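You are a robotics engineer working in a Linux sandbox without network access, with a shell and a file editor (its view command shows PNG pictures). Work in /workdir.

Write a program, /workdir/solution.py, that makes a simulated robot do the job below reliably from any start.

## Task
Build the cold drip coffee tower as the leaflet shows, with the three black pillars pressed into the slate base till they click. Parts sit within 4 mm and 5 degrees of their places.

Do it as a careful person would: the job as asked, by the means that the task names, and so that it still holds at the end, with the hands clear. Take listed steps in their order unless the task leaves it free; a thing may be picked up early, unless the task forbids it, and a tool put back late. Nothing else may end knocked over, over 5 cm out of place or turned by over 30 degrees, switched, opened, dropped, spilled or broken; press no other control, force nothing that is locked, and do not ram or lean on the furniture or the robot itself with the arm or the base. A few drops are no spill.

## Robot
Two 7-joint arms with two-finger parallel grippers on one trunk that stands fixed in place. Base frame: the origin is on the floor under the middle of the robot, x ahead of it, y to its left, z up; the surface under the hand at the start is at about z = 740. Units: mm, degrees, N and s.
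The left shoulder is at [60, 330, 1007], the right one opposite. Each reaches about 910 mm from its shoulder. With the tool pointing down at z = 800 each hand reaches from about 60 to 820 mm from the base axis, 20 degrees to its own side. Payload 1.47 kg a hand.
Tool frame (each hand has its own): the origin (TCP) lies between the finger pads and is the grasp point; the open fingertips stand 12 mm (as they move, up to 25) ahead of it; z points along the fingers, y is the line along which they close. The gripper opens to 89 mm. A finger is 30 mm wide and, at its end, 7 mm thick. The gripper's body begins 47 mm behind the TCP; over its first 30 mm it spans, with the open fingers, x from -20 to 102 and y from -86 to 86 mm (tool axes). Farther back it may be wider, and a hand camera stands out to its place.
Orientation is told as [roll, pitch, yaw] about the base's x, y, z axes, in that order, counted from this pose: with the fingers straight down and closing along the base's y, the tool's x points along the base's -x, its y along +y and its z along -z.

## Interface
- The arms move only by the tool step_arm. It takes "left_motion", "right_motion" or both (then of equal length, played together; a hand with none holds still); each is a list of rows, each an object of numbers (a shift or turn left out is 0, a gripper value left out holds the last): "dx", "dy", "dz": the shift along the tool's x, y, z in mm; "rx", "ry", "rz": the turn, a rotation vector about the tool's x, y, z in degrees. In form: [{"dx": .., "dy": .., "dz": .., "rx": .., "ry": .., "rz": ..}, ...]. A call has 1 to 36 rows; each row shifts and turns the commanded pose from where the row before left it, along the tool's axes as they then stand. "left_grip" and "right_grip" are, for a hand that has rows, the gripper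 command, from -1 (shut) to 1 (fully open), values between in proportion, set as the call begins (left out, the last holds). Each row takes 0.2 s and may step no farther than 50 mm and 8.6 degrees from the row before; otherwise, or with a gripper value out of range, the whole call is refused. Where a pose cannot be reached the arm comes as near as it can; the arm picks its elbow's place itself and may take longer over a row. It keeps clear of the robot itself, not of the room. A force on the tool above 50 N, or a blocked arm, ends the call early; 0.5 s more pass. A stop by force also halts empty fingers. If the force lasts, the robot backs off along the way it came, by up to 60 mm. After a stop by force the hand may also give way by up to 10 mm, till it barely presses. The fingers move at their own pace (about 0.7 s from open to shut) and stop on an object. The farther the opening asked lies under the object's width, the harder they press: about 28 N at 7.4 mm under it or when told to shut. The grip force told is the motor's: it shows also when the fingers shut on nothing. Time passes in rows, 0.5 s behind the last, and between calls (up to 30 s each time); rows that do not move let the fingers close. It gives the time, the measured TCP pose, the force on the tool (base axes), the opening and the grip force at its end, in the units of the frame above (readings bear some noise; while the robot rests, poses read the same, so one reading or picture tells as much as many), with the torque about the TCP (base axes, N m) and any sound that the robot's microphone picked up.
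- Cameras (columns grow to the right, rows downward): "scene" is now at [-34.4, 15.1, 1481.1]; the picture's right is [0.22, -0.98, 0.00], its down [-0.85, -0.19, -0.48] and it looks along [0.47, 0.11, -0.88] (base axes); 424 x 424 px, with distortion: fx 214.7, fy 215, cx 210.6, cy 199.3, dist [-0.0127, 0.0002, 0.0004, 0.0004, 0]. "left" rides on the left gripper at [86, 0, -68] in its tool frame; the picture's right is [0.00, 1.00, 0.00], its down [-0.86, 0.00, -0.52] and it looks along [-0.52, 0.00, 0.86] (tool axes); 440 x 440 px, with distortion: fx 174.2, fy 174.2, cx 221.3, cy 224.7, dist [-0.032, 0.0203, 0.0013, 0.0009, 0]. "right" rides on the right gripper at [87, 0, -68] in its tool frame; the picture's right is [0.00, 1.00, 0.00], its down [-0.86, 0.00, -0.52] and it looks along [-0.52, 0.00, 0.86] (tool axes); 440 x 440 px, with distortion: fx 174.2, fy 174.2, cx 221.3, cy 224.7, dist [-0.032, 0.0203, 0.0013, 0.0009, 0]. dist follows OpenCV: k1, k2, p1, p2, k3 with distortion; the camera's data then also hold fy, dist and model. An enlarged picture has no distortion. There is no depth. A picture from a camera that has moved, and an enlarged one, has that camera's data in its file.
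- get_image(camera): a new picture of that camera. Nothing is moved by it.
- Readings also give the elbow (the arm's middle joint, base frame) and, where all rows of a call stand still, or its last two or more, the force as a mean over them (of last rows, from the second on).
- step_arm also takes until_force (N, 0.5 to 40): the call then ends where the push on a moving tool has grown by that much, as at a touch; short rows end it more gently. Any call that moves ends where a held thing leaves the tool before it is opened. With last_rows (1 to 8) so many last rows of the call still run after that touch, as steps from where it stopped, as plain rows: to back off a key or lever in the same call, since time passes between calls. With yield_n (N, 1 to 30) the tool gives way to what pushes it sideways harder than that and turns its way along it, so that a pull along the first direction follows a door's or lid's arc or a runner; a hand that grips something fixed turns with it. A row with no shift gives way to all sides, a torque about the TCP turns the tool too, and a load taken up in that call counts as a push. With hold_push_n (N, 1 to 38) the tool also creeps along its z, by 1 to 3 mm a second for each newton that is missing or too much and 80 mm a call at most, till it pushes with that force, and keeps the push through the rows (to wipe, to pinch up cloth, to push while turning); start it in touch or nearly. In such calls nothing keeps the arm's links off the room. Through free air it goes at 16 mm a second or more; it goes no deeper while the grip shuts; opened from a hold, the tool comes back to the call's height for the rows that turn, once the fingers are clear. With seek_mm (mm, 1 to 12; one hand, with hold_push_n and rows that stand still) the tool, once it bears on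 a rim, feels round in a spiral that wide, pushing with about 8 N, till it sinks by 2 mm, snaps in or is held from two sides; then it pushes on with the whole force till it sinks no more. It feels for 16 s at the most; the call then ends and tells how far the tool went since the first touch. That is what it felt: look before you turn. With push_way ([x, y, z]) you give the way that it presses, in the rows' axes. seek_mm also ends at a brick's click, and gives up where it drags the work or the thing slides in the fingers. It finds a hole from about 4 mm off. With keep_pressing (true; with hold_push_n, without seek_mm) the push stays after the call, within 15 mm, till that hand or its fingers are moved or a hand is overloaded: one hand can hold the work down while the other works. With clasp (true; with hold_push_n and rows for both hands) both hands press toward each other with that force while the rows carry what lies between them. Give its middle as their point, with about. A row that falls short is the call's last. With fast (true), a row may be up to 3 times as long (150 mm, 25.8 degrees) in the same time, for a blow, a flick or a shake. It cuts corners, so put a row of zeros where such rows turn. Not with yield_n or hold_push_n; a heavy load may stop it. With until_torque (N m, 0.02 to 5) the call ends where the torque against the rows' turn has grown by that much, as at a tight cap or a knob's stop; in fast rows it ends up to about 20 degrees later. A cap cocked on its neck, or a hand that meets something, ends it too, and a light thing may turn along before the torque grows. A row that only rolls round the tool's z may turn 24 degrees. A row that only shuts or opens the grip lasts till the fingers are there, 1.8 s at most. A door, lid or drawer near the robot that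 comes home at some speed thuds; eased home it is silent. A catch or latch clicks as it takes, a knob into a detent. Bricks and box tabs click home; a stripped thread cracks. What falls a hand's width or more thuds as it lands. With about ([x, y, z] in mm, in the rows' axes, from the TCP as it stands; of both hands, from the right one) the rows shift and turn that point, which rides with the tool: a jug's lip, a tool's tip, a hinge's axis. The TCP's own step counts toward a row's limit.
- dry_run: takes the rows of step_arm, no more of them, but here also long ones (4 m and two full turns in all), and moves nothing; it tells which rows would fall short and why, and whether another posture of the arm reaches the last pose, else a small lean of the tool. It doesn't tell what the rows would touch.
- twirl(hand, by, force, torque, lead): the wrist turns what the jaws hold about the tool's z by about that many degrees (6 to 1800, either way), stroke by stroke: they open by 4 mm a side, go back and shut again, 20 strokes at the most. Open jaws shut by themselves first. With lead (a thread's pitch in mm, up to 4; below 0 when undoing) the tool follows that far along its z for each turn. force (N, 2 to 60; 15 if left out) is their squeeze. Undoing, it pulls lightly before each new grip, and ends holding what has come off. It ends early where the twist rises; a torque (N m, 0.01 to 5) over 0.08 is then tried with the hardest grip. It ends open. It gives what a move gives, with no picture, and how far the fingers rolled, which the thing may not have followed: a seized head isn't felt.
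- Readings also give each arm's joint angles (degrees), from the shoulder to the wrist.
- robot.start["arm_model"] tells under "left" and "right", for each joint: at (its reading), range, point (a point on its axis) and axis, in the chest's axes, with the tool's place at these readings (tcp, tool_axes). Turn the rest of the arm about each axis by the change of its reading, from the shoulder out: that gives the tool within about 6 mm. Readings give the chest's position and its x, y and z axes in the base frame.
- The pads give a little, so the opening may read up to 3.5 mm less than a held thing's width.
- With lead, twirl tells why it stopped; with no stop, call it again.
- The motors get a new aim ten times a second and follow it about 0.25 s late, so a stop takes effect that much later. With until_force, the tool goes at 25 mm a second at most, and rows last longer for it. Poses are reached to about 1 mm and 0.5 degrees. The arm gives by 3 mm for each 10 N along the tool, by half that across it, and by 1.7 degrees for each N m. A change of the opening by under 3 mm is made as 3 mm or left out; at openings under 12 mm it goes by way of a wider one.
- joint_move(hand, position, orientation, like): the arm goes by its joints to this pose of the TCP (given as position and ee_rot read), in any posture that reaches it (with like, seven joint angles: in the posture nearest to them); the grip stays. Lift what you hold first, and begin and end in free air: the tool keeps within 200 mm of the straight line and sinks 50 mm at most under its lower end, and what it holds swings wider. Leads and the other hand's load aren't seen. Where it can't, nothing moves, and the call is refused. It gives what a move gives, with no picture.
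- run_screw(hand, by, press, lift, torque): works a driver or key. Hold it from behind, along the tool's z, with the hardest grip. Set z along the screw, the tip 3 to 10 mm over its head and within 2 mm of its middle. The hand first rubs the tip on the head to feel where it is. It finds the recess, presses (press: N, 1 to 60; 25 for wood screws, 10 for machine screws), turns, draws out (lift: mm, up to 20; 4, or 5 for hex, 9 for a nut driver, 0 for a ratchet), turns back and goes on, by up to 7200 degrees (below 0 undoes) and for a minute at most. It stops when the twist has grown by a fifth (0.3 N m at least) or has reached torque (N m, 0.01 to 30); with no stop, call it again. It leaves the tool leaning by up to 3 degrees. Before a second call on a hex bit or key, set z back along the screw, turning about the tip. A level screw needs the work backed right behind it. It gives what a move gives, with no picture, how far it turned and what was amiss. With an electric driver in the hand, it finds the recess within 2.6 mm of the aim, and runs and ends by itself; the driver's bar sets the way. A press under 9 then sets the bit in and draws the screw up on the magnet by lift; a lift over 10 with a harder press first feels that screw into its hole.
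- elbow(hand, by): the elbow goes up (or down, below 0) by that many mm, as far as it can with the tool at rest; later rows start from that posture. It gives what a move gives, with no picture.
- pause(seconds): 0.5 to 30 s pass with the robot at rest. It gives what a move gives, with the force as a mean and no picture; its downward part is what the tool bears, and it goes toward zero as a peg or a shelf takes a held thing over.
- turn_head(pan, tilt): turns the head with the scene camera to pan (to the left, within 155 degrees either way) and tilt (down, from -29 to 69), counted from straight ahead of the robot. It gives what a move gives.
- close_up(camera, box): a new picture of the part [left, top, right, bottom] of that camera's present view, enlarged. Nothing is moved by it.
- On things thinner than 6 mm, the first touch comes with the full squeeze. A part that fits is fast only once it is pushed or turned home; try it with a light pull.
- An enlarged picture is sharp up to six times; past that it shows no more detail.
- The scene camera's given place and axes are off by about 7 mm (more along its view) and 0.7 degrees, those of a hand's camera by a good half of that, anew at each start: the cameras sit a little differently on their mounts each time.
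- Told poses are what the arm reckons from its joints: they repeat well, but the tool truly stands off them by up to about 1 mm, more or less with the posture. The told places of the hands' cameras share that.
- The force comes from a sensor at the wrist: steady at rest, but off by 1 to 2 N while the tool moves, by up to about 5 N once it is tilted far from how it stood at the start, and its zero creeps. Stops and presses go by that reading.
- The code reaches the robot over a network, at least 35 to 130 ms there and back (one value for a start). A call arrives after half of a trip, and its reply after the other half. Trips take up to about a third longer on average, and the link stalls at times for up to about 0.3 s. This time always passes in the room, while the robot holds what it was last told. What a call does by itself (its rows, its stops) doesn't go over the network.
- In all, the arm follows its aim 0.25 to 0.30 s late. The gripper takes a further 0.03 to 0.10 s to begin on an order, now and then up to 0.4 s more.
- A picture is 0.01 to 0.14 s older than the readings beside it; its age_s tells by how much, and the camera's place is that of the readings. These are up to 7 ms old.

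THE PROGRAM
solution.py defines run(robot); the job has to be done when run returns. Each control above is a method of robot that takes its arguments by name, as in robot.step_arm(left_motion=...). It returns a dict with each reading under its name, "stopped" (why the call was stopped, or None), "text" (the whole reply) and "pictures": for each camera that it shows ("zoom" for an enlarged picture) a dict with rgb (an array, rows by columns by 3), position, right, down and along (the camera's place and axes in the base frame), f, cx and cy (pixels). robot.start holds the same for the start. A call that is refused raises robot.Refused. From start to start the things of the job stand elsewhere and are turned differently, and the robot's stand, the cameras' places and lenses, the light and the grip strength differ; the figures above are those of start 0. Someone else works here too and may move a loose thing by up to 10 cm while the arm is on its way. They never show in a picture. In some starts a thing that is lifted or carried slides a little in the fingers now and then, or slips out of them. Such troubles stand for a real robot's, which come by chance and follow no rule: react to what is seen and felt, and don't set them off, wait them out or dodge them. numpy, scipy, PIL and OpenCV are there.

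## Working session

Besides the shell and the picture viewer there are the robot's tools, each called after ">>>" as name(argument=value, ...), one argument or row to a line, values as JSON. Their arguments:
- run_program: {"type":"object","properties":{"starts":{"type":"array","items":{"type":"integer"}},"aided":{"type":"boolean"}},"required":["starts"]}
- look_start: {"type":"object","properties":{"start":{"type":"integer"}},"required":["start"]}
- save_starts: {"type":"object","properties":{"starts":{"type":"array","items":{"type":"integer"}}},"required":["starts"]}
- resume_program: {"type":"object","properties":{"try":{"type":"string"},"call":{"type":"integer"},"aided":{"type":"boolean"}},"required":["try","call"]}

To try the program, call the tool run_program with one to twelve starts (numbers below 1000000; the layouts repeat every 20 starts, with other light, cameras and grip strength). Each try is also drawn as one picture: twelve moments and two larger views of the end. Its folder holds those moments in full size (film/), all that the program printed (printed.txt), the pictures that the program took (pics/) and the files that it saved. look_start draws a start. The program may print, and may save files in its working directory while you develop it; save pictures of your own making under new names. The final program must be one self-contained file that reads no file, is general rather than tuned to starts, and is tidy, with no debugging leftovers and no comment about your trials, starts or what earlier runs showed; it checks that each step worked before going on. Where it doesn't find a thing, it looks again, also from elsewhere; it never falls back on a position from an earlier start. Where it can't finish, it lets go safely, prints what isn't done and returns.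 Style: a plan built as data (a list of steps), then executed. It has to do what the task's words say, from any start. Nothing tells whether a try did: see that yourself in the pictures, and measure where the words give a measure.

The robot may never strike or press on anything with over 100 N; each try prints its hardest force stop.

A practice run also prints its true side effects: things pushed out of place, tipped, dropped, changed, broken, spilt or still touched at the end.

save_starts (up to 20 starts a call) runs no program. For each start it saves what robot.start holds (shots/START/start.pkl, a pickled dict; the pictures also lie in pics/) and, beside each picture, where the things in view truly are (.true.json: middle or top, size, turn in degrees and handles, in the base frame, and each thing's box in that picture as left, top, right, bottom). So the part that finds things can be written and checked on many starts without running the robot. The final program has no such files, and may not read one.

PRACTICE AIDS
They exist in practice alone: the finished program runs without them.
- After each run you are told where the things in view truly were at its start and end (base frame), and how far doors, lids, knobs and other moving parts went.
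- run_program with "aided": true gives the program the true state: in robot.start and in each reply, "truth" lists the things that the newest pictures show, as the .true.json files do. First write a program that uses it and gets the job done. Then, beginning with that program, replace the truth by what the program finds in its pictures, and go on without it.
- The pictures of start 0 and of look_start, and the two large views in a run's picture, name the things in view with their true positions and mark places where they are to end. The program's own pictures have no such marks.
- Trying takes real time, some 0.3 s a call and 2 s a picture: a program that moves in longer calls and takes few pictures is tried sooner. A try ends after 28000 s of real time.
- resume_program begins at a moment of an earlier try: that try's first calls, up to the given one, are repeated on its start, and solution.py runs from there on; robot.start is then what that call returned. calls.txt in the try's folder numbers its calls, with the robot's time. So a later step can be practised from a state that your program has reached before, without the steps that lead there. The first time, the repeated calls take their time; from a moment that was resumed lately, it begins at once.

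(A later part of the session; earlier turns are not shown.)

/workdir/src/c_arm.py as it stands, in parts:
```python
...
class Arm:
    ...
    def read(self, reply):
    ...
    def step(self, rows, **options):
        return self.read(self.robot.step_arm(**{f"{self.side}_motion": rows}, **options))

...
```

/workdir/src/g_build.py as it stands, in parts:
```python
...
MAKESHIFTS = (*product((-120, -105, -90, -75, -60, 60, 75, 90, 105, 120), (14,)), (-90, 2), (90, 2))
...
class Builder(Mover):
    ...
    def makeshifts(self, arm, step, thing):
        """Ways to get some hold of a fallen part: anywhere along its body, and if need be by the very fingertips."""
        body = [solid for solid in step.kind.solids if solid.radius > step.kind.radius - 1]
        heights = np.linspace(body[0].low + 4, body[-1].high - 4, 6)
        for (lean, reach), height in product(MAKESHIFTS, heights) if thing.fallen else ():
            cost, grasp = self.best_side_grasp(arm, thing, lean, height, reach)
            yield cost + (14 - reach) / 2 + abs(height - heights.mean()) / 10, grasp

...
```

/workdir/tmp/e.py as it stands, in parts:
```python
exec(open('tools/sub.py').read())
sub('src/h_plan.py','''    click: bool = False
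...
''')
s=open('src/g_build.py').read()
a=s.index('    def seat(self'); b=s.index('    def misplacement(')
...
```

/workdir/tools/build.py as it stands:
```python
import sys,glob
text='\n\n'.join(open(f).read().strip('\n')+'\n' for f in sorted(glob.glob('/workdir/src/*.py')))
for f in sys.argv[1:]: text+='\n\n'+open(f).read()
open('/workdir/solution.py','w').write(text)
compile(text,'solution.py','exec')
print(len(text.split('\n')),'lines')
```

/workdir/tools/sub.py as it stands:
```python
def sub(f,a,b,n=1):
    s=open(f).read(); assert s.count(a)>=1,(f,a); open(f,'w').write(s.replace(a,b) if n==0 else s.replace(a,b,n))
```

>>> run_program(
  starts=[1201,1203,1206,1209,1213,1214,1216,1218],
  aided=true,
)

```text
start 1201: the program ran to its end; ended at 1285 s after 505 calls; force stops 0; side effects: none; picture: runs/023_start1201/film.png
truly, at the start (base frame, mm): slate base middle [588.0, 164.0, 755.0], turned 115.0 degrees; brass pillar middle [461.0, -10.0, 797.0], turned -90.0 degrees; brass pillar middle [571.0, -10.0, 797.0], turned -90.0 degrees; brass pillar middle [681.0, -10.0, 797.0], turned -90.0 degrees; walnut deck middle [489.0, 465.0, 765.0], turned -90.0 degrees; walnut deck middle [653.0, 465.0, 765.0], turned -90.0 degrees; glass beaker middle [648.0, -72.0, 782.0], turned -56.0 degrees; grounds cup middle [583.0, -189.0, 797.0], turned -90.0 degrees; drip screen middle [404.0, -115.0, 759.0], turned 63.0 degrees; water tank middle [679.0, -189.0, 800.0], turned -90.0 degrees; tank lid middle [440.0, -208.0, 763.0], turned 62.0 degrees; black pillar middle [461.0, 330.0, 815.0], turned -90.0 degrees; black pillar middle [571.0, 330.0, 815.0], turned -90.0 degrees; black pillar middle [681.0, 330.0, 815.0], turned -90.0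 degrees; bamboo peg board middle [571.0, -105.0, 763.0], turned -90.0 degrees; bamboo rack board middle [571.0, 425.0, 751.0], turned -90.0 degrees
truly, at the end (base frame, mm): slate base middle [588.0, 164.0, 755.0], turned 115.0 degrees; brass pillar middle [641.0, 121.0, 919.0], turned -29.0 degrees; brass pillar middle [590.0, 233.0, 919.0], turned -127.0 degrees; brass pillar middle [545.0, 145.0, 919.0], turned -79.0 degrees; walnut deck middle [581.0, 161.0, 959.0], turned 114.0 degrees; walnut deck middle [581.0, 160.0, 864.0], turned 114.0 degrees; glass beaker middle [595.0, 168.0, 798.0], turned -85.0 degrees; grounds cup middle [595.0, 168.0, 881.0], turned 7.0 degrees; drip screen middle [595.0, 169.0, 910.0], turned -75.0 degrees; water tank middle [595.0, 168.0, 978.0], turned -140.0 degrees; tank lid middle [595.0, 168.0, 1035.0], turned -175.0 degrees; black pillar middle [544.0, 144.0, 817.0], turned -175.0 degrees; black pillar middle [590.0, 233.0, 817.0], turned 130.0 degrees; black pillar middle [641.0, 120.0, 817.0], turned -30.0 degrees; bamboo peg board middle [571.0, -105.0, 763.0], turned -90.0 degrees; bamboo rack board middle [571.0, 425.0, 751.0], turned -90.0 degrees
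calls 505 clock 1285.5 cpu 532 pics 120

start 1203: the program ran to its end; ended at 1902 s after 618 calls; force stops 0; side effects: none; picture: runs/023_start1203/film.png
truly, at the start (base frame, mm): slate base middle [600.0, 50.0, 755.0], turned 74.0 degrees; brass pillar middle [491.0, -107.0, 797.0], turned -90.0 degrees; brass pillar middle [601.0, -107.0, 797.0], turned -90.0 degrees; brass pillar middle [711.0, -106.0, 797.0], turned -90.0 degrees; walnut deck middle [496.0, 354.0, 765.0], turned -85.0 degrees; walnut deck middle [660.0, 368.0, 765.0], turned -85.0 degrees; glass beaker middle [716.0, -169.0, 782.0], turned 100.0 degrees; grounds cup middle [614.0, -285.0, 797.0], turned -90.0 degrees; drip screen middle [610.0, -205.0, 761.0], turned -112.0 degrees; water tank middle [710.0, -285.0, 800.0], turned -90.0 degrees; tank lid middle [459.0, -213.0, 763.0], turned -108.0 degrees; black pillar middle [481.0, 217.0, 815.0], turned -85.0 degrees; black pillar middle [590.0, 227.0, 815.0], turned -85.0 degrees; black pillar middle [700.0, 236.0, 815.0], turned -85.0 degrees; bamboo peg board middle [601.0, -202.0, 763.0], turned -90.0 degrees; bamboo rack board middle [582.0, 321.0, 751.0], turned -85.0 degrees
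truly, at the end (base frame, mm): slate base middle [600.0, 50.0, 755.0], turned 74.0 degrees; brass pillar middle [491.0, -107.0, 797.0], turned -90.0 degrees; brass pillar middle [601.0, -107.0, 797.0], turned -89.0 degrees; brass pillar middle [599.0, 255.0, 797.0], turned 171.0 degrees; walnut deck middle [496.0, 354.0, 765.0], turned -85.0 degrees; walnut deck middle [590.0, 55.0, 871.0], turned 72.0 degrees; glass beaker middle [608.0, 48.0, 798.0], turned 86.0 degrees; grounds cup middle [604.0, 55.0, 889.0], turned -44.0 degrees; drip screen middle [601.0, 62.0, 918.0], turned 27.0 degrees; water tank middle [710.0, -285.0, 800.0], turned -90.0 degrees; tank lid middle [459.0, -213.0, 763.0], turned -108.0 degrees; black pillar middle [645.0, 102.0, 817.0], turned 1.0 degrees; black pillar middle [611.0, -18.0, 817.0], turned -109.0 degrees; black pillar middle [553.0, 65.0, 817.0], turned -93.0 degrees; bamboo peg board middle [601.0, -202.0, 763.0], turned -90.0 degrees; bamboo rack board middle [582.0, 321.0, 751.0], turned -85.0 degrees
Gave up: the right arm did not get through (out of reach). Not done: first brass pillar, second brass pillar, third brass pillar, upper deck, water tank, lid.
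calls 618 clock 1901.7 cpu 915 pics 187

start 1206: the program ran to its end; ended at 1647 s after 464 calls; force stops 0; side effects: tower high0 on the floor; picture: runs/023_start1206/film.png
truly, at the start (base frame, mm): slate base middle [595.0, 127.0, 755.0], turned -172.0 degrees; brass pillar middle [511.0, -60.0, 797.0], turned -90.0 degrees; brass pillar middle [621.0, -60.0, 797.0], turned -90.0 degrees; brass pillar middle [731.0, -60.0, 797.0], turned -90.0 degrees; walnut deck middle [538.0, 416.0, 765.0], turned -88.0 degrees; walnut deck middle [702.0, 422.0, 765.0], turned -88.0 degrees; glass beaker middle [721.0, -140.0, 782.0], turned -90.0 degrees; grounds cup middle [633.0, -239.0, 797.0], turned -90.0 degrees; drip screen middle [467.0, -260.0, 761.0], turned -16.0 degrees; water tank middle [729.0, -239.0, 800.0], turned -90.0 degrees; tank lid middle [452.0, -148.0, 762.0], turned 18.0 degrees; black pillar middle [516.0, 280.0, 815.0], turned -88.0 degrees; black pillar middle [626.0, 284.0, 815.0], turned -88.0 degrees; black pillar middle [736.0, 289.0, 815.0], turned -88.0 degrees; bamboo peg board middle [621.0, -155.0, 763.0], turned -90.0 degrees; bamboo rack board middle [622.0, 379.0, 751.0], turned -88.0 degrees
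truly, at the end (base frame, mm): slate base middle [595.0, 127.0, 755.0], turned -172.0 degrees; brass pillar middle [301.0, 203.0, 9.0], turned 86.0 degrees; brass pillar middle [653.0, 165.0, 919.0], turned -36.0 degrees; brass pillar middle [731.0, -60.0, 797.0], turned -90.0 degrees; walnut deck middle [597.0, 120.0, 864.0], turned -172.0 degrees; walnut deck middle [702.0, 422.0, 765.0], turned -88.0 degrees; glass beaker middle [594.0, 135.0, 798.0], turned -120.0 degrees; grounds cup middle [596.0, 136.0, 881.0], turned -1.0 degrees; drip screen middle [596.0, 137.0, 910.0], turned 136.0 degrees; water tank middle [729.0, -239.0, 800.0], turned -90.0 degrees; tank lid middle [452.0, -148.0, 762.0], turned 18.0 degrees; black pillar middle [602.0, 79.0, 817.0], turned -147.0 degrees; black pillar middle [652.0, 165.0, 817.0], turned -81.0 degrees; black pillar middle [530.0, 147.0, 817.0], turned -102.0 degrees; bamboo peg board middle [621.0, -155.0, 763.0], turned -90.0 degrees; bamboo rack board middle [622.0, 379.0, 751.0], turned -88.0 degrees
Gave up: the brass pillar is nowhere to be seen. Not done: second brass pillar, third brass pillar, upper deck, water tank, lid.
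calls 464 clock 1647.4 cpu 937 pics 136

start 1209: the program ran to its end; ended at 1388 s after 426 calls; force stops 0; side effects: none; picture: runs/023_start1209/film.png
truly, at the start (base frame, mm): slate base middle [433.0, 57.0, 755.0], turned 37.0 degrees; brass pillar middle [417.0, -109.0, 797.0], turned -91.0 degrees; brass pillar middle [527.0, -112.0, 797.0], turned -91.0 degrees; brass pillar middle [637.0, -115.0, 797.0], turned -91.0 degrees; walnut deck middle [435.0, 355.0, 765.0], turned -85.0 degrees; walnut deck middle [598.0, 368.0, 765.0], turned -85.0 degrees; glass beaker middle [673.0, -198.0, 782.0], turned 178.0 degrees; grounds cup middle [535.0, -291.0, 797.0], turned -91.0 degrees; drip screen middle [488.0, -217.0, 761.0], turned -56.0 degrees; water tank middle [631.0, -294.0, 800.0], turned -91.0 degrees; tank lid middle [450.0, -301.0, 763.0], turned 115.0 degrees; black pillar middle [418.0, 218.0, 815.0], turned -85.0 degrees; black pillar middle [528.0, 227.0, 815.0], turned -85.0 degrees; black pillar middle [637.0, 236.0, 815.0], turned -85.0 degrees; bamboo peg board middle [525.0, -207.0, 763.0], turned -91.0 degrees; bamboo rack board middle [520.0, 322.0, 751.0], turned -85.0 degrees
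truly, at the end (base frame, mm): slate base middle [434.0, 57.0, 755.0], turned 37.0 degrees; brass pillar middle [428.0, -28.0, 773.0], turned -165.0 degrees; brass pillar middle [403.0, -5.0, 919.0], turned -61.0 degrees; brass pillar middle [502.0, 70.0, 919.0], turned -80.0 degrees; walnut deck middle [435.0, 355.0, 765.0], turned -85.0 degrees; walnut deck middle [430.0, 63.0, 864.0], turned 37.0 degrees; glass beaker middle [437.0, 50.0, 798.0], turned 168.0 degrees; grounds cup middle [439.0, 51.0, 881.0], turned 49.0 degrees; drip screen middle [441.0, 51.0, 910.0], turned 25.0 degrees; water tank middle [631.0, -294.0, 800.0], turned -91.0 degrees; tank lid middle [450.0, -301.0, 763.0], turned 115.0 degrees; black pillar middle [404.0, 95.0, 817.0], turned -32.0 degrees; black pillar middle [402.0, -4.0, 817.0], turned 69.0 degrees; black pillar middle [501.0, 70.0, 817.0], turned -139.0 degrees; bamboo peg board middle [525.0, -207.0, 763.0], turned -91.0 degrees; bamboo rack board middle [520.0, 322.0, 751.0], turned -85.0 degrees
Gave up: the brass pillar is nowhere to be seen. Not done: third brass pillar, upper deck, water tank, lid.
calls 426 clock 1387.6 cpu 728 pics 128

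start 1213: the program ran to its end; ended at 1378 s after 423 calls; force stops 0; side effects: none; picture: runs/023_start1213/film.png
truly, at the start (base frame, mm): slate base middle [514.0, 214.0, 755.0], turned -99.0 degrees; brass pillar middle [461.0, 40.0, 797.0], turned -90.0 degrees; brass pillar middle [571.0, 40.0, 797.0], turned -90.0 degrees; brass pillar middle [681.0, 40.0, 797.0], turned -90.0 degrees; walnut deck middle [490.0, 506.0, 765.0], turned -86.0 degrees; walnut deck middle [654.0, 517.0, 765.0], turned -86.0 degrees; glass beaker middle [671.0, -40.0, 782.0], turned -90.0 degrees; grounds cup middle [583.0, -139.0, 797.0], turned -90.0 degrees; drip screen middle [557.0, -32.0, 761.0], turned -80.0 degrees; water tank middle [679.0, -139.0, 800.0], turned -90.0 degrees; tank lid middle [436.0, -23.0, 763.0], turned 12.0 degrees; black pillar middle [471.0, 370.0, 815.0], turned -86.0 degrees; black pillar middle [581.0, 377.0, 815.0], turned -86.0 degrees; black pillar middle [691.0, 384.0, 815.0], turned -86.0 degrees; bamboo peg board middle [571.0, -55.0, 763.0], turned -90.0 degrees
truly, at the end (base frame, mm): slate base middle [514.0, 214.0, 755.0], turned -99.0 degrees; brass pillar middle [494.0, 280.0, 919.0], turned -9.0 degrees; brass pillar middle [527.0, 110.0, 749.0], turned 72.0 degrees; brass pillar middle [475.0, 158.0, 919.0], turned -50.0 degrees; walnut deck middle [490.0, 506.0, 765.0], turned -86.0 degrees; walnut deck middle [522.0, 213.0, 864.0], turned -99.0 degrees; glass beaker middle [507.0, 216.0, 798.0], turned -110.0 degrees; grounds cup middle [508.0, 216.0, 881.0], turned 160.0 degrees; drip screen middle [507.0, 216.0, 910.0], turned -167.0 degrees; water tank middle [679.0, -139.0, 800.0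], turned -90.0 degrees; tank lid middle [436.0, -23.0, 763.0], turned 12.0 degrees; black pillar middle [494.0, 280.0, 817.0], turned 78.0 degrees; black pillar middle [475.0, 158.0, 817.0], turned -141.0 degrees; black pillar middle [562.0, 207.0, 817.0], turned 158.0 degrees; bamboo peg board middle [571.0, -55.0, 763.0], turned -90.0 degrees; bamboo rack board middle [575.0, 472.0, 751.0], turned -86.0 degrees
Gave up: no hand can bring the brass pillar to its place. Not done: third brass pillar, upper deck, water tank, lid.
calls 423 clock 1377.7 cpu 792 pics 110

start 1214: the program ran to its end; ended at 1428 s after 411 calls; force stops 0; side effects: tower high0 is still touched; tower high1 was dropped, not set down; tower high0 was dropped, not set down; tower high2 was dropped, not set down; picture: runs/023_start1214/film.png
truly, at the start (base frame, mm): slate base middle [435.0, 55.0, 755.0], turned 122.0 degrees; brass pillar middle [411.0, -110.0, 797.0], turned -90.0 degrees; brass pillar middle [521.0, -110.0, 797.0], turned -90.0 degrees; brass pillar middle [631.0, -110.0, 797.0], turned -90.0 degrees; walnut deck middle [435.0, 352.0, 765.0], turned -86.0 degrees; walnut deck middle [598.0, 365.0, 765.0], turned -86.0 degrees; glass beaker middle [670.0, -186.0, 782.0], turned 177.0 degrees; grounds cup middle [533.0, -289.0, 797.0], turned -90.0 degrees; drip screen middle [543.0, -217.0, 761.0], turned 107.0 degrees; water tank middle [629.0, -289.0, 800.0], turned -90.0 degrees; tank lid middle [378.0, -309.0, 763.0], turned 82.0 degrees; black pillar middle [417.0, 216.0, 815.0], turned -86.0 degrees; black pillar middle [527.0, 224.0, 815.0], turned -86.0 degrees; black pillar middle [637.0, 233.0, 815.0], turned -86.0 degrees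; bamboo rack board middle [520.0, 319.0, 751.0], turned -86.0 degrees; bamboo peg board middle [521.0, -205.0, 763.0], turned -90.0 degrees
truly, at the end (base frame, mm): slate base middle [435.0, 55.0, 755.0], turned 122.0 degrees; brass pillar middle [68.0, 87.0, 149.0], turned 34.0 degrees; brass pillar middle [427.0, 123.0, 919.0], turned 150.0 degrees; brass pillar middle [493.0, 18.0, 919.0], turned -87.0 degrees; walnut deck middle [435.0, 352.0, 765.0], turned -86.0 degrees; walnut deck middle [429.0, 51.0, 864.0], turned 123.0 degrees; glass beaker middle [442.0, 60.0, 798.0], turned -85.0 degrees; grounds cup middle [442.0, 61.0, 881.0], turned -51.0 degrees; drip screen middle [442.0, 62.0, 910.0], turned -95.0 degrees; water tank middle [629.0, -289.0, 800.0], turned -90.0 degrees; tank lid middle [378.0, -309.0, 763.0], turned 82.0 degrees; black pillar middle [394.0, 29.0, 817.0], turned 71.0 degrees; black pillar middle [493.0, 19.0, 817.0], turned 149.0 degrees; black pillar middle [427.0, 123.0, 817.0], turned -68.0 degrees; bamboo peg board middle [521.0, -205.0, 763.0], turned -90.0 degrees; bamboo rack board middle [520.0, 319.0, 751.0], turned -86.0 degrees
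Gave up: the brass pillar is nowhere to be seen. Not done: third brass pillar, upper deck, water tank, lid.
calls 411 clock 1428.1 cpu 724 pics 119

start 1216: the program ran to its end; ended at 1607 s after 494 calls; force stops 0; side effects: tower high0 was dropped, not set down; tower high1 was dropped, not set down; tower high2 was dropped, not set down; picture: runs/023_start1216/film.png
truly, at the start (base frame, mm): slate base middle [579.0, 81.0, 755.0], turned 82.0 degrees; brass pillar middle [461.0, -110.0, 797.0], turned -90.0 degrees; brass pillar middle [571.0, -110.0, 797.0], turned -90.0 degrees; brass pillar middle [681.0, -110.0, 797.0], turned -90.0 degrees; walnut deck middle [485.0, 362.0, 765.0], turned -88.0 degrees; walnut deck middle [649.0, 368.0, 765.0], turned -88.0 degrees; glass beaker middle [671.0, -190.0, 782.0], turned -90.0 degrees; grounds cup middle [583.0, -289.0, 797.0], turned -90.0 degrees; drip screen middle [597.0, -218.0, 761.0], turned -161.0 degrees; water tank middle [417.0, -193.0, 796.0], turned -175.0 degrees; tank lid middle [460.0, -295.0, 763.0], turned 27.0 degrees; black pillar middle [462.0, 226.0, 815.0], turned -88.0 degrees; black pillar middle [571.0, 230.0, 815.0], turned -88.0 degrees; black pillar middle [681.0, 234.0, 815.0], turned -88.0 degrees; bamboo rack board middle [568.0, 325.0, 751.0], turned -88.0 degrees; bamboo peg board middle [571.0, -205.0, 763.0], turned -90.0 degrees
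truly, at the end (base frame, mm): slate base middle [579.0, 81.0, 755.0], turned 82.0 degrees; brass pillar middle [530.0, 88.0, 919.0], turned -152.0 degrees; brass pillar middle [617.0, 138.0, 919.0], turned -145.0 degrees; brass pillar middle [599.0, 16.0, 919.0], turned 115.0 degrees; walnut deck middle [571.0, 82.0, 959.0], turned 82.0 degrees; walnut deck middle [571.0, 82.0, 864.0], turned 82.0 degrees; glass beaker middle [587.0, 81.0, 798.0], turned 80.0 degrees; grounds cup middle [587.0, 80.0, 881.0], turned 50.0 degrees; drip screen middle [586.0, 80.0, 910.0], turned -9.0 degrees; water tank middle [492.0, -219.0, 778.0], turned 88.0 degrees; tank lid middle [460.0, -295.0, 763.0], turned 27.0 degrees; black pillar middle [530.0, 88.0, 817.0], turned -59.0 degrees; black pillar middle [617.0, 138.0, 817.0], turned 0.0 degrees; black pillar middle [599.0, 16.0, 817.0], turned 31.0 degrees; bamboo peg board middle [571.0, -205.0, 763.0], turned -90.0 degrees; bamboo rack board middle [568.0, 325.0, 751.0], turned -88.0 degrees
Gave up: the water tank is nowhere to be seen. Not done: water tank, lid.
calls 494 clock 1606.6 cpu 838 pics 141

start 1218: the program ran to its end; ended at 1300 s after 509 calls; force stops 0; side effects: none; picture: runs/023_start1218/film.png
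truly, at the start (base frame, mm): slate base middle [556.0, 198.0, 755.0], turned 7.0 degrees; brass pillar middle [411.0, -10.0, 797.0], turned -90.0 degrees; brass pillar middle [521.0, -10.0, 797.0], turned -90.0 degrees; brass pillar middle [631.0, -10.0, 797.0], turned -90.0 degrees; walnut deck middle [439.0, 465.0, 765.0], turned -90.0 degrees; walnut deck middle [603.0, 465.0, 765.0], turned -90.0 degrees; glass beaker middle [558.0, -111.0, 782.0], turned 168.0 degrees; grounds cup middle [533.0, -189.0, 797.0], turned -90.0 degrees; drip screen middle [382.0, -109.0, 761.0], turned -92.0 degrees; water tank middle [629.0, -189.0, 800.0], turned -90.0 degrees; tank lid middle [420.0, -212.0, 763.0], turned 12.0 degrees; black pillar middle [411.0, 330.0, 815.0], turned -90.0 degrees; black pillar middle [521.0, 330.0, 815.0], turned -90.0 degrees; black pillar middle [631.0, 330.0, 815.0], turned -90.0 degrees; bamboo peg board middle [521.0, -105.0, 763.0], turned -90.0 degrees; bamboo rack board middle [521.0, 425.0, 751.0], turned -90.0 degrees
truly, at the end (base frame, mm): slate base middle [556.0, 198.0, 755.0], turned 7.0 degrees; brass pillar middle [550.0, 247.0, 919.0], turned -150.0 degrees; brass pillar middle [621.0, 176.0, 919.0], turned -134.0 degrees; brass pillar middle [498.0, 162.0, 919.0], turned -40.0 degrees; walnut deck middle [555.0, 207.0, 959.0], turned 6.0 degrees; walnut deck middle [555.0, 207.0, 864.0], turned 7.0 degrees; glass beaker middle [556.0, 191.0, 798.0], turned -43.0 degrees; grounds cup middle [558.0, 193.0, 881.0], turned 20.0 degrees; drip screen middle [559.0, 193.0, 910.0], turned -176.0 degrees; water tank middle [558.0, 192.0, 978.0], turned 74.0 degrees; tank lid middle [557.0, 192.0, 1035.0], turned 166.0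 degrees; black pillar middle [550.0, 247.0, 817.0], turned -83.0 degrees; black pillar middle [498.0, 162.0, 817.0], turned -104.0 degrees; black pillar middle [621.0, 177.0, 817.0], turned -132.0 degrees; bamboo peg board middle [521.0, -105.0, 763.0], turned -90.0 degrees; bamboo rack board middle [521.0, 425.0, 751.0], turned -90.0 degrees
calls 509 clock 1300.2 cpu 545 pics 117
```

```bash
cd /workdir && python3 - <<'E'
exec(open('tools/sub.py').read())
sub('src/g_build.py','''        body = [solid for solid in step.kind.solids if solid.radius > step.kind.radius - 1]
        heights = np.linspace(body[0].low + 4, body[-1].high - 4, 6)
        for (lean, reach), height in product(MAKESHIFTS, heights) if thing.fallen else ():
''','''        if not thing.fallen:
            return
        body = [solid for solid in step.kind.solids if solid.radius > step.kind.radius - 1]
        heights = np.linspace(body[0].low + 4, body[-1].high - 4, 6)
        for (lean, reach), height in product(MAKESHIFTS, heights):
''')
E
python3 tools/build.py; for s in 1201 1218 1213 1209; do echo "== $s"; grep -E "INJECT|FAILURE|LAY_ASIDE|HAND_OVER|chose.*tilt [1-9][0-9]|HEARD|REFUSED" runs/023_start$s/log.txt | cut -c1-110 | uniq -c | sed 's/^ *1 //' ; done
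```

```text
1587 lines
== 1201
INJECT DROP black pillar 4 20 fall 80
FAILURE in put the black pillar has slipped
    chose left lean 105 at [488. 297. 755.] tilt 83
HAND_OVER left third black pillar 
    chose right lean 22 at [ 403. -115.  759.] tilt 19
INJECT DROP brass pillar 4 14 fall 127
HEARD 310 ['heard: thud']
FAILURE in put the brass pillar has slipped
INJECT DROP brass pillar 12 14 fall 170
HEARD 353 ['heard: thud']
FAILURE in put the brass pillar has slipped
INJECT DROP walnut deck 10 21 fall 215
HEARD 400 ['heard: thud']
FAILURE in put the walnut deck has slipped
INJECT DROP tank lid 3 22 fall 81
FAILURE in put the tank lid has slipped
== 1218
INJECT DROP black pillar 3 11 fall 80
FAILURE in put the black pillar has slipped
    chose left lean 90 at [438. 346. 756.] tilt 90
HAND_OVER left third black pillar 
INJECT DROP brass pillar 3 19 fall 85
FAILURE in put the brass pillar has slipped
    chose right lean 90 at [532.  71. 750.] tilt 89
HAND_OVER right second brass pillar 
INJECT DROP tank lid 8 23 fall 151
HEARD 454 ['heard: thud']
FAILURE in put the tank lid has slipped
FAILURE in fetch the tank lid has slipped
== 1213
INJECT DROP brass pillar 4 15 fall 120
HEARD 259 ['heard: thud']
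FAILURE in put the brass pillar has slipped
    chose right lean 75 at [404. 107. 749.] tilt 89
HAND_OVER right first brass pillar 
INJECT DROP brass pillar 12 14 fall 165
HEARD 317 ['heard: thud']
FAILURE in put the brass pillar has slipped
      8 FAILURE in fetch no hand can bring the brass pillar to its place
== 1209
INJECT DROP walnut deck 14 31 fall 134
HEARD 181 ['heard: thud']
FAILURE in put the walnut deck has slipped
INJECT DROP brass pillar 4 17 fall 132
HEARD 312 ['heard: thud']
FAILURE in put the brass pillar has slipped
FAILURE in look_for the brass pillar is nowhere to be seen
```

```bash
cd /workdir && for s in 1203 1216 1206 1214; do echo "== $s"; grep -E "INJECT|FAILURE|LAY_ASIDE|HAND_OVER|chose.*tilt [1-9][0-9]|HEARD|REFUSED" runs/023_start$s/log.txt | cut -c1-110 | uniq -c | sed 's/^ *1 //' ; done
```

```text
== 1203
INJECT DROP black pillar 6 18 fall 56
FAILURE in put the black pillar has slipped
INJECT DROP brass pillar 5 9 fall 130
HEARD 298 ['heard: thud']
FAILURE in put the brass pillar has slipped
    chose right lean 105 at [640. -30. 774.] tilt 92
FAILURE in close_on the right arm did not get through (stopped in row 23 (right hand): the force on the tool c
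    chose right lean 105 at [639. -30. 774.] tilt 91
FAILURE in close_on the right arm did not get through (stopped in row 23 (right hand): the force on the tool c
    chose right lean 105 at [639. -30. 774.] tilt 90
HAND_OVER right first brass pillar 
FAILURE in put the black pillar is not where it was
      2 FAILURE in look_for the right arm did not get through (out of reach)
HEARD 533 ['heard: thud']
FAILURE in look_for the brass pillar has slipped
FAILURE in look_for the right arm did not get through (out of reach)
== 1216
INJECT DROP brass pillar 8 9 fall 172
HEARD 242 ['heard: thud']
FAILURE in put the brass pillar has slipped
INJECT DROP brass pillar 8 18 fall 203
HEARD 285 ['heard: thud']
FAILURE in put the brass pillar has slipped
INJECT DROP brass pillar 6 18 fall 129
HEARD 329 ['heard: thud']
FAILURE in put the brass pillar has slipped
FAILURE in fetch the water tank is not where it was
FAILURE in look_for the water tank is nowhere to be seen
== 1206
INJECT DROP black pillar 6 16 fall 56
FAILURE in put the black pillar has slipped
    chose left lean 90 at [573. 234. 748.] tilt 90
HAND_OVER left third black pillar 
FAILURE in hand_over the left arm did not get through (out of reach)
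INJECT DROP brass pillar 4 15 fall 116
HEARD 272 ['heard: thud']
FAILURE in put the brass pillar has slipped
    chose right lean 90 at [546.  -7. 750.] tilt 89
HAND_OVER right first brass pillar 
INJECT DROP brass pillar 8 15 fall 128
HEARD 334 ['heard: thud, thud']
HEARD 335 ['heard: thud']
FAILURE in put the brass pillar has slipped
FAILURE in look_for the brass pillar is nowhere to be seen
== 1214
INJECT DROP brass pillar 18 18 fall 173
HEARD 231 ['heard: thud']
FAILURE in put the brass pillar has slipped
INJECT DROP brass pillar 5 15 fall 146
HEARD 273 ['heard: thud']
FAILURE in put the brass pillar has slipped
INJECT DROP brass pillar 12 15 fall 159
HEARD 314 ['heard: thud, thud']
FAILURE in put the brass pillar has slipped
FAILURE in look_for the brass pillar is nowhere to be seen
```

```bash
cd /workdir && python3 tools/build.py && wc -l solution.py && awk 'length>120' solution.py | wc -l && python3 -m pyflakes solution.py 2>&1 | head; ls tools src; diff tmp/solution_021.py solution.py
```

```text
1587 lines
1586 solution.py
0
python3.13: No module named pyflakes
src:
a_head.py
b_shapes.py
c_arm.py
d_view.py
e_fit.py
f_scene.py
g_build.py
h_plan.py

tools:
__pycache__
brief.sh
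build.py
callpics.py
data.py
devlib.py
events.py
judge.py
loaderr.py
mock.py
mont.py
press.py
rect.py
seeks.py
shares.py
shots.py
slides.py
sub.py
323a324,327
>     def fallen(self):
>         return self.kind.round and tilt(self.pose) > 35
> 
>     @property
418,420c422,424
< def side_grasp(kind, spin, lean, lower):
<     """The tool's pose in a round part's frame to hold it from the side, below where it is usually taken."""
<     beyond_axis = min(kind.radius - 2.5, 14) - 15 * abs(np.cos(np.radians(lean)))
---
> def side_grasp(kind, spin, lean, height, reach):
>     """The tool's pose in a round part's frame to hold it from the side. The fingers `reach` past its axis."""
>     beyond_axis = min(kind.radius - 2.5, reach) - 15 * abs(np.cos(np.radians(lean)))
422c426
<     return shift(z=max(kind.grip[2] - 23 - lower, 2)) @ tool_turn(spin, lean) @ shift(z=depth)
---
>     return shift(z=height) @ tool_turn(spin, lean) @ shift(z=depth)
1159a1164
> MAKESHIFTS = (*product((-120, -105, -90, -75, -60, 60, 75, 90, 105, 120), (14,)), (-90, 2), (90, 2))
1218c1223
<         return np.where((room > 1) & between_fingers & (tools[:, 2, 2] < -0.6), costs, np.inf)
---
>         return np.where((room > 0) & between_fingers & (tools[:, 2, 2] < -0.6), costs, np.inf)
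1237,1240c1242,1260
<         for lean, lower in SIDE_GRASPS if kind.round and tilt(thing.pose) > 35 else ():
<             grasps = np.array([side_grasp(kind, spin, lean, lower) for spin in SPINS])
<             costs = self.costs(arm, thing, thing.pose, grasps) + 10 * (1 + (thing.pose @ grasps)[:, 2, 2])
<             yield costs.min() + ((abs(lean) - 90) / 15) ** 2 + lower / 4, grasps[costs.argmin()]
---
>         for lean, lower in SIDE_GRASPS if thing.fallen else ():
>             cost, grasp = self.best_side_grasp(arm, thing, lean, max(kind.grip[2] - 23 - lower, 2), 14)
>             yield cost + lower / 4, grasp
> 
>     def makeshifts(self, arm, step, thing):
>         """Ways to get some hold of a fallen part: anywhere along its body, and if need be by the very fingertips."""
>         if not thing.fallen:
>             return
>         body = [solid for solid in step.kind.solids if solid.radius > step.kind.radius - 1]
>         heights = np.linspace(body[0].low + 4, body[-1].high - 4, 6)
>         for (lean, reach), height in product(MAKESHIFTS, heights):
>             cost, grasp = self.best_side_grasp(arm, thing, lean, height, reach)
>             yield cost + (14 - reach) / 2 + abs(height - heights.mean()) / 10, grasp
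> 
>     def best_side_grasp(self, arm, thing, lean, height, reach):
>         downward = bearing(-np.sign(lean) * thing.pose[2, :3])
>         grasps = np.array([side_grasp(thing.kind, downward + roll, lean, height, reach) for roll in range(-18, 19, 3)])
>         costs = self.costs(arm, thing, thing.pose, grasps) + 10 * (1 + (thing.pose @ grasps)[:, 2, 2])
>         return costs.min() + ((abs(lean) - 90) / 15) ** 2, grasps[costs.argmin()]
1245,1256c1265,1277
<         options = []
<         for thing in loose:
<             for arm in self.arms_for(thing.middle):
<                 found = [(cost + 100 * (thing is not self.begun), thing, arm, grasp)
<                          for cost, grasp in self.grasps(arm, step, thing) if np.isfinite(cost)]
<                 options += found
<                 if found:
<                     break
<         if not options:
<             self.lost += loose[:1]
<             raise Failure(f"no hand can bring the {step.kind.name} to its place")
<         return min(options, key=lambda option: option[0])[1:]
---
>         for ways in (self.grasps, self.makeshifts):
>             options = []
>             for thing in loose:
>                 for arm in self.arms_for(thing.middle):
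>                     found = [(cost + 100 * (thing is not self.begun), thing, arm, grasp)
>                              for cost, grasp in ways(arm, step, thing) if np.isfinite(cost)]
>                     options += found
>                     if found:
>                         break
>             if options:
>                 return min(options, key=lambda option: option[0])[1:]
>         self.lost += loose[:1]
>         raise Failure(f"no hand can bring the {step.kind.name} to its place")
1317,1318c1338,1339
<             self.put_back(giver)
<             raise Failure(f"the hands cannot pass the {thing.kind.name} between them")
---
>             self.lay_aside(giver)
>             raise Failure(f"the {thing.kind.name} has to be taken another way")
1407a1429,1446
> 
>     def lay_aside(self, arm):
>         """Sets the load down as it lay, but on a spot with more room round it, well within the table's edge."""
>         scene, thing, grasp = self.scene, arm.load, inverse(arm.hold)
>         places = grid(shift(*scene.base.pose[:2, 3]), (200, 200), 25)
>         places[:, 2, 3] = scene.ground(places[:, :3, 3], thing)
>         places = places[(places[:, 2, 3] < TABLE + 10) & (places[:, 0, 3] > scene.board_of(arm).pose[0, 3] - 100)]
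>         lay = arm.source @ arm.hold
>         skin = apply(lay, thing.kind.skin)
>         poses = turned(places, SPINS[::3]) @ shift(*-skin.mean(0)[:2], -skin[:, 2].min()) @ lay
>         crowding = sum(30 - 30 * clearance(apply(raised(poses, up), thing.kind.skin), scene.besides(thing), up) / up
>                        for up in (15.0, 40.0, 100.0))
>         best = np.argsort(crowding + arm.postures(poses @ grasp)[2])[:150]
>         costs = crowding[best] + self.costs(arm, thing, poses[best], grasp[None])
>         if np.isfinite(costs.min()):
>             arm.source = poses[best[costs.argmin()]] @ grasp
>         self.put_back(arm)
>         self.lost.append(thing)
```

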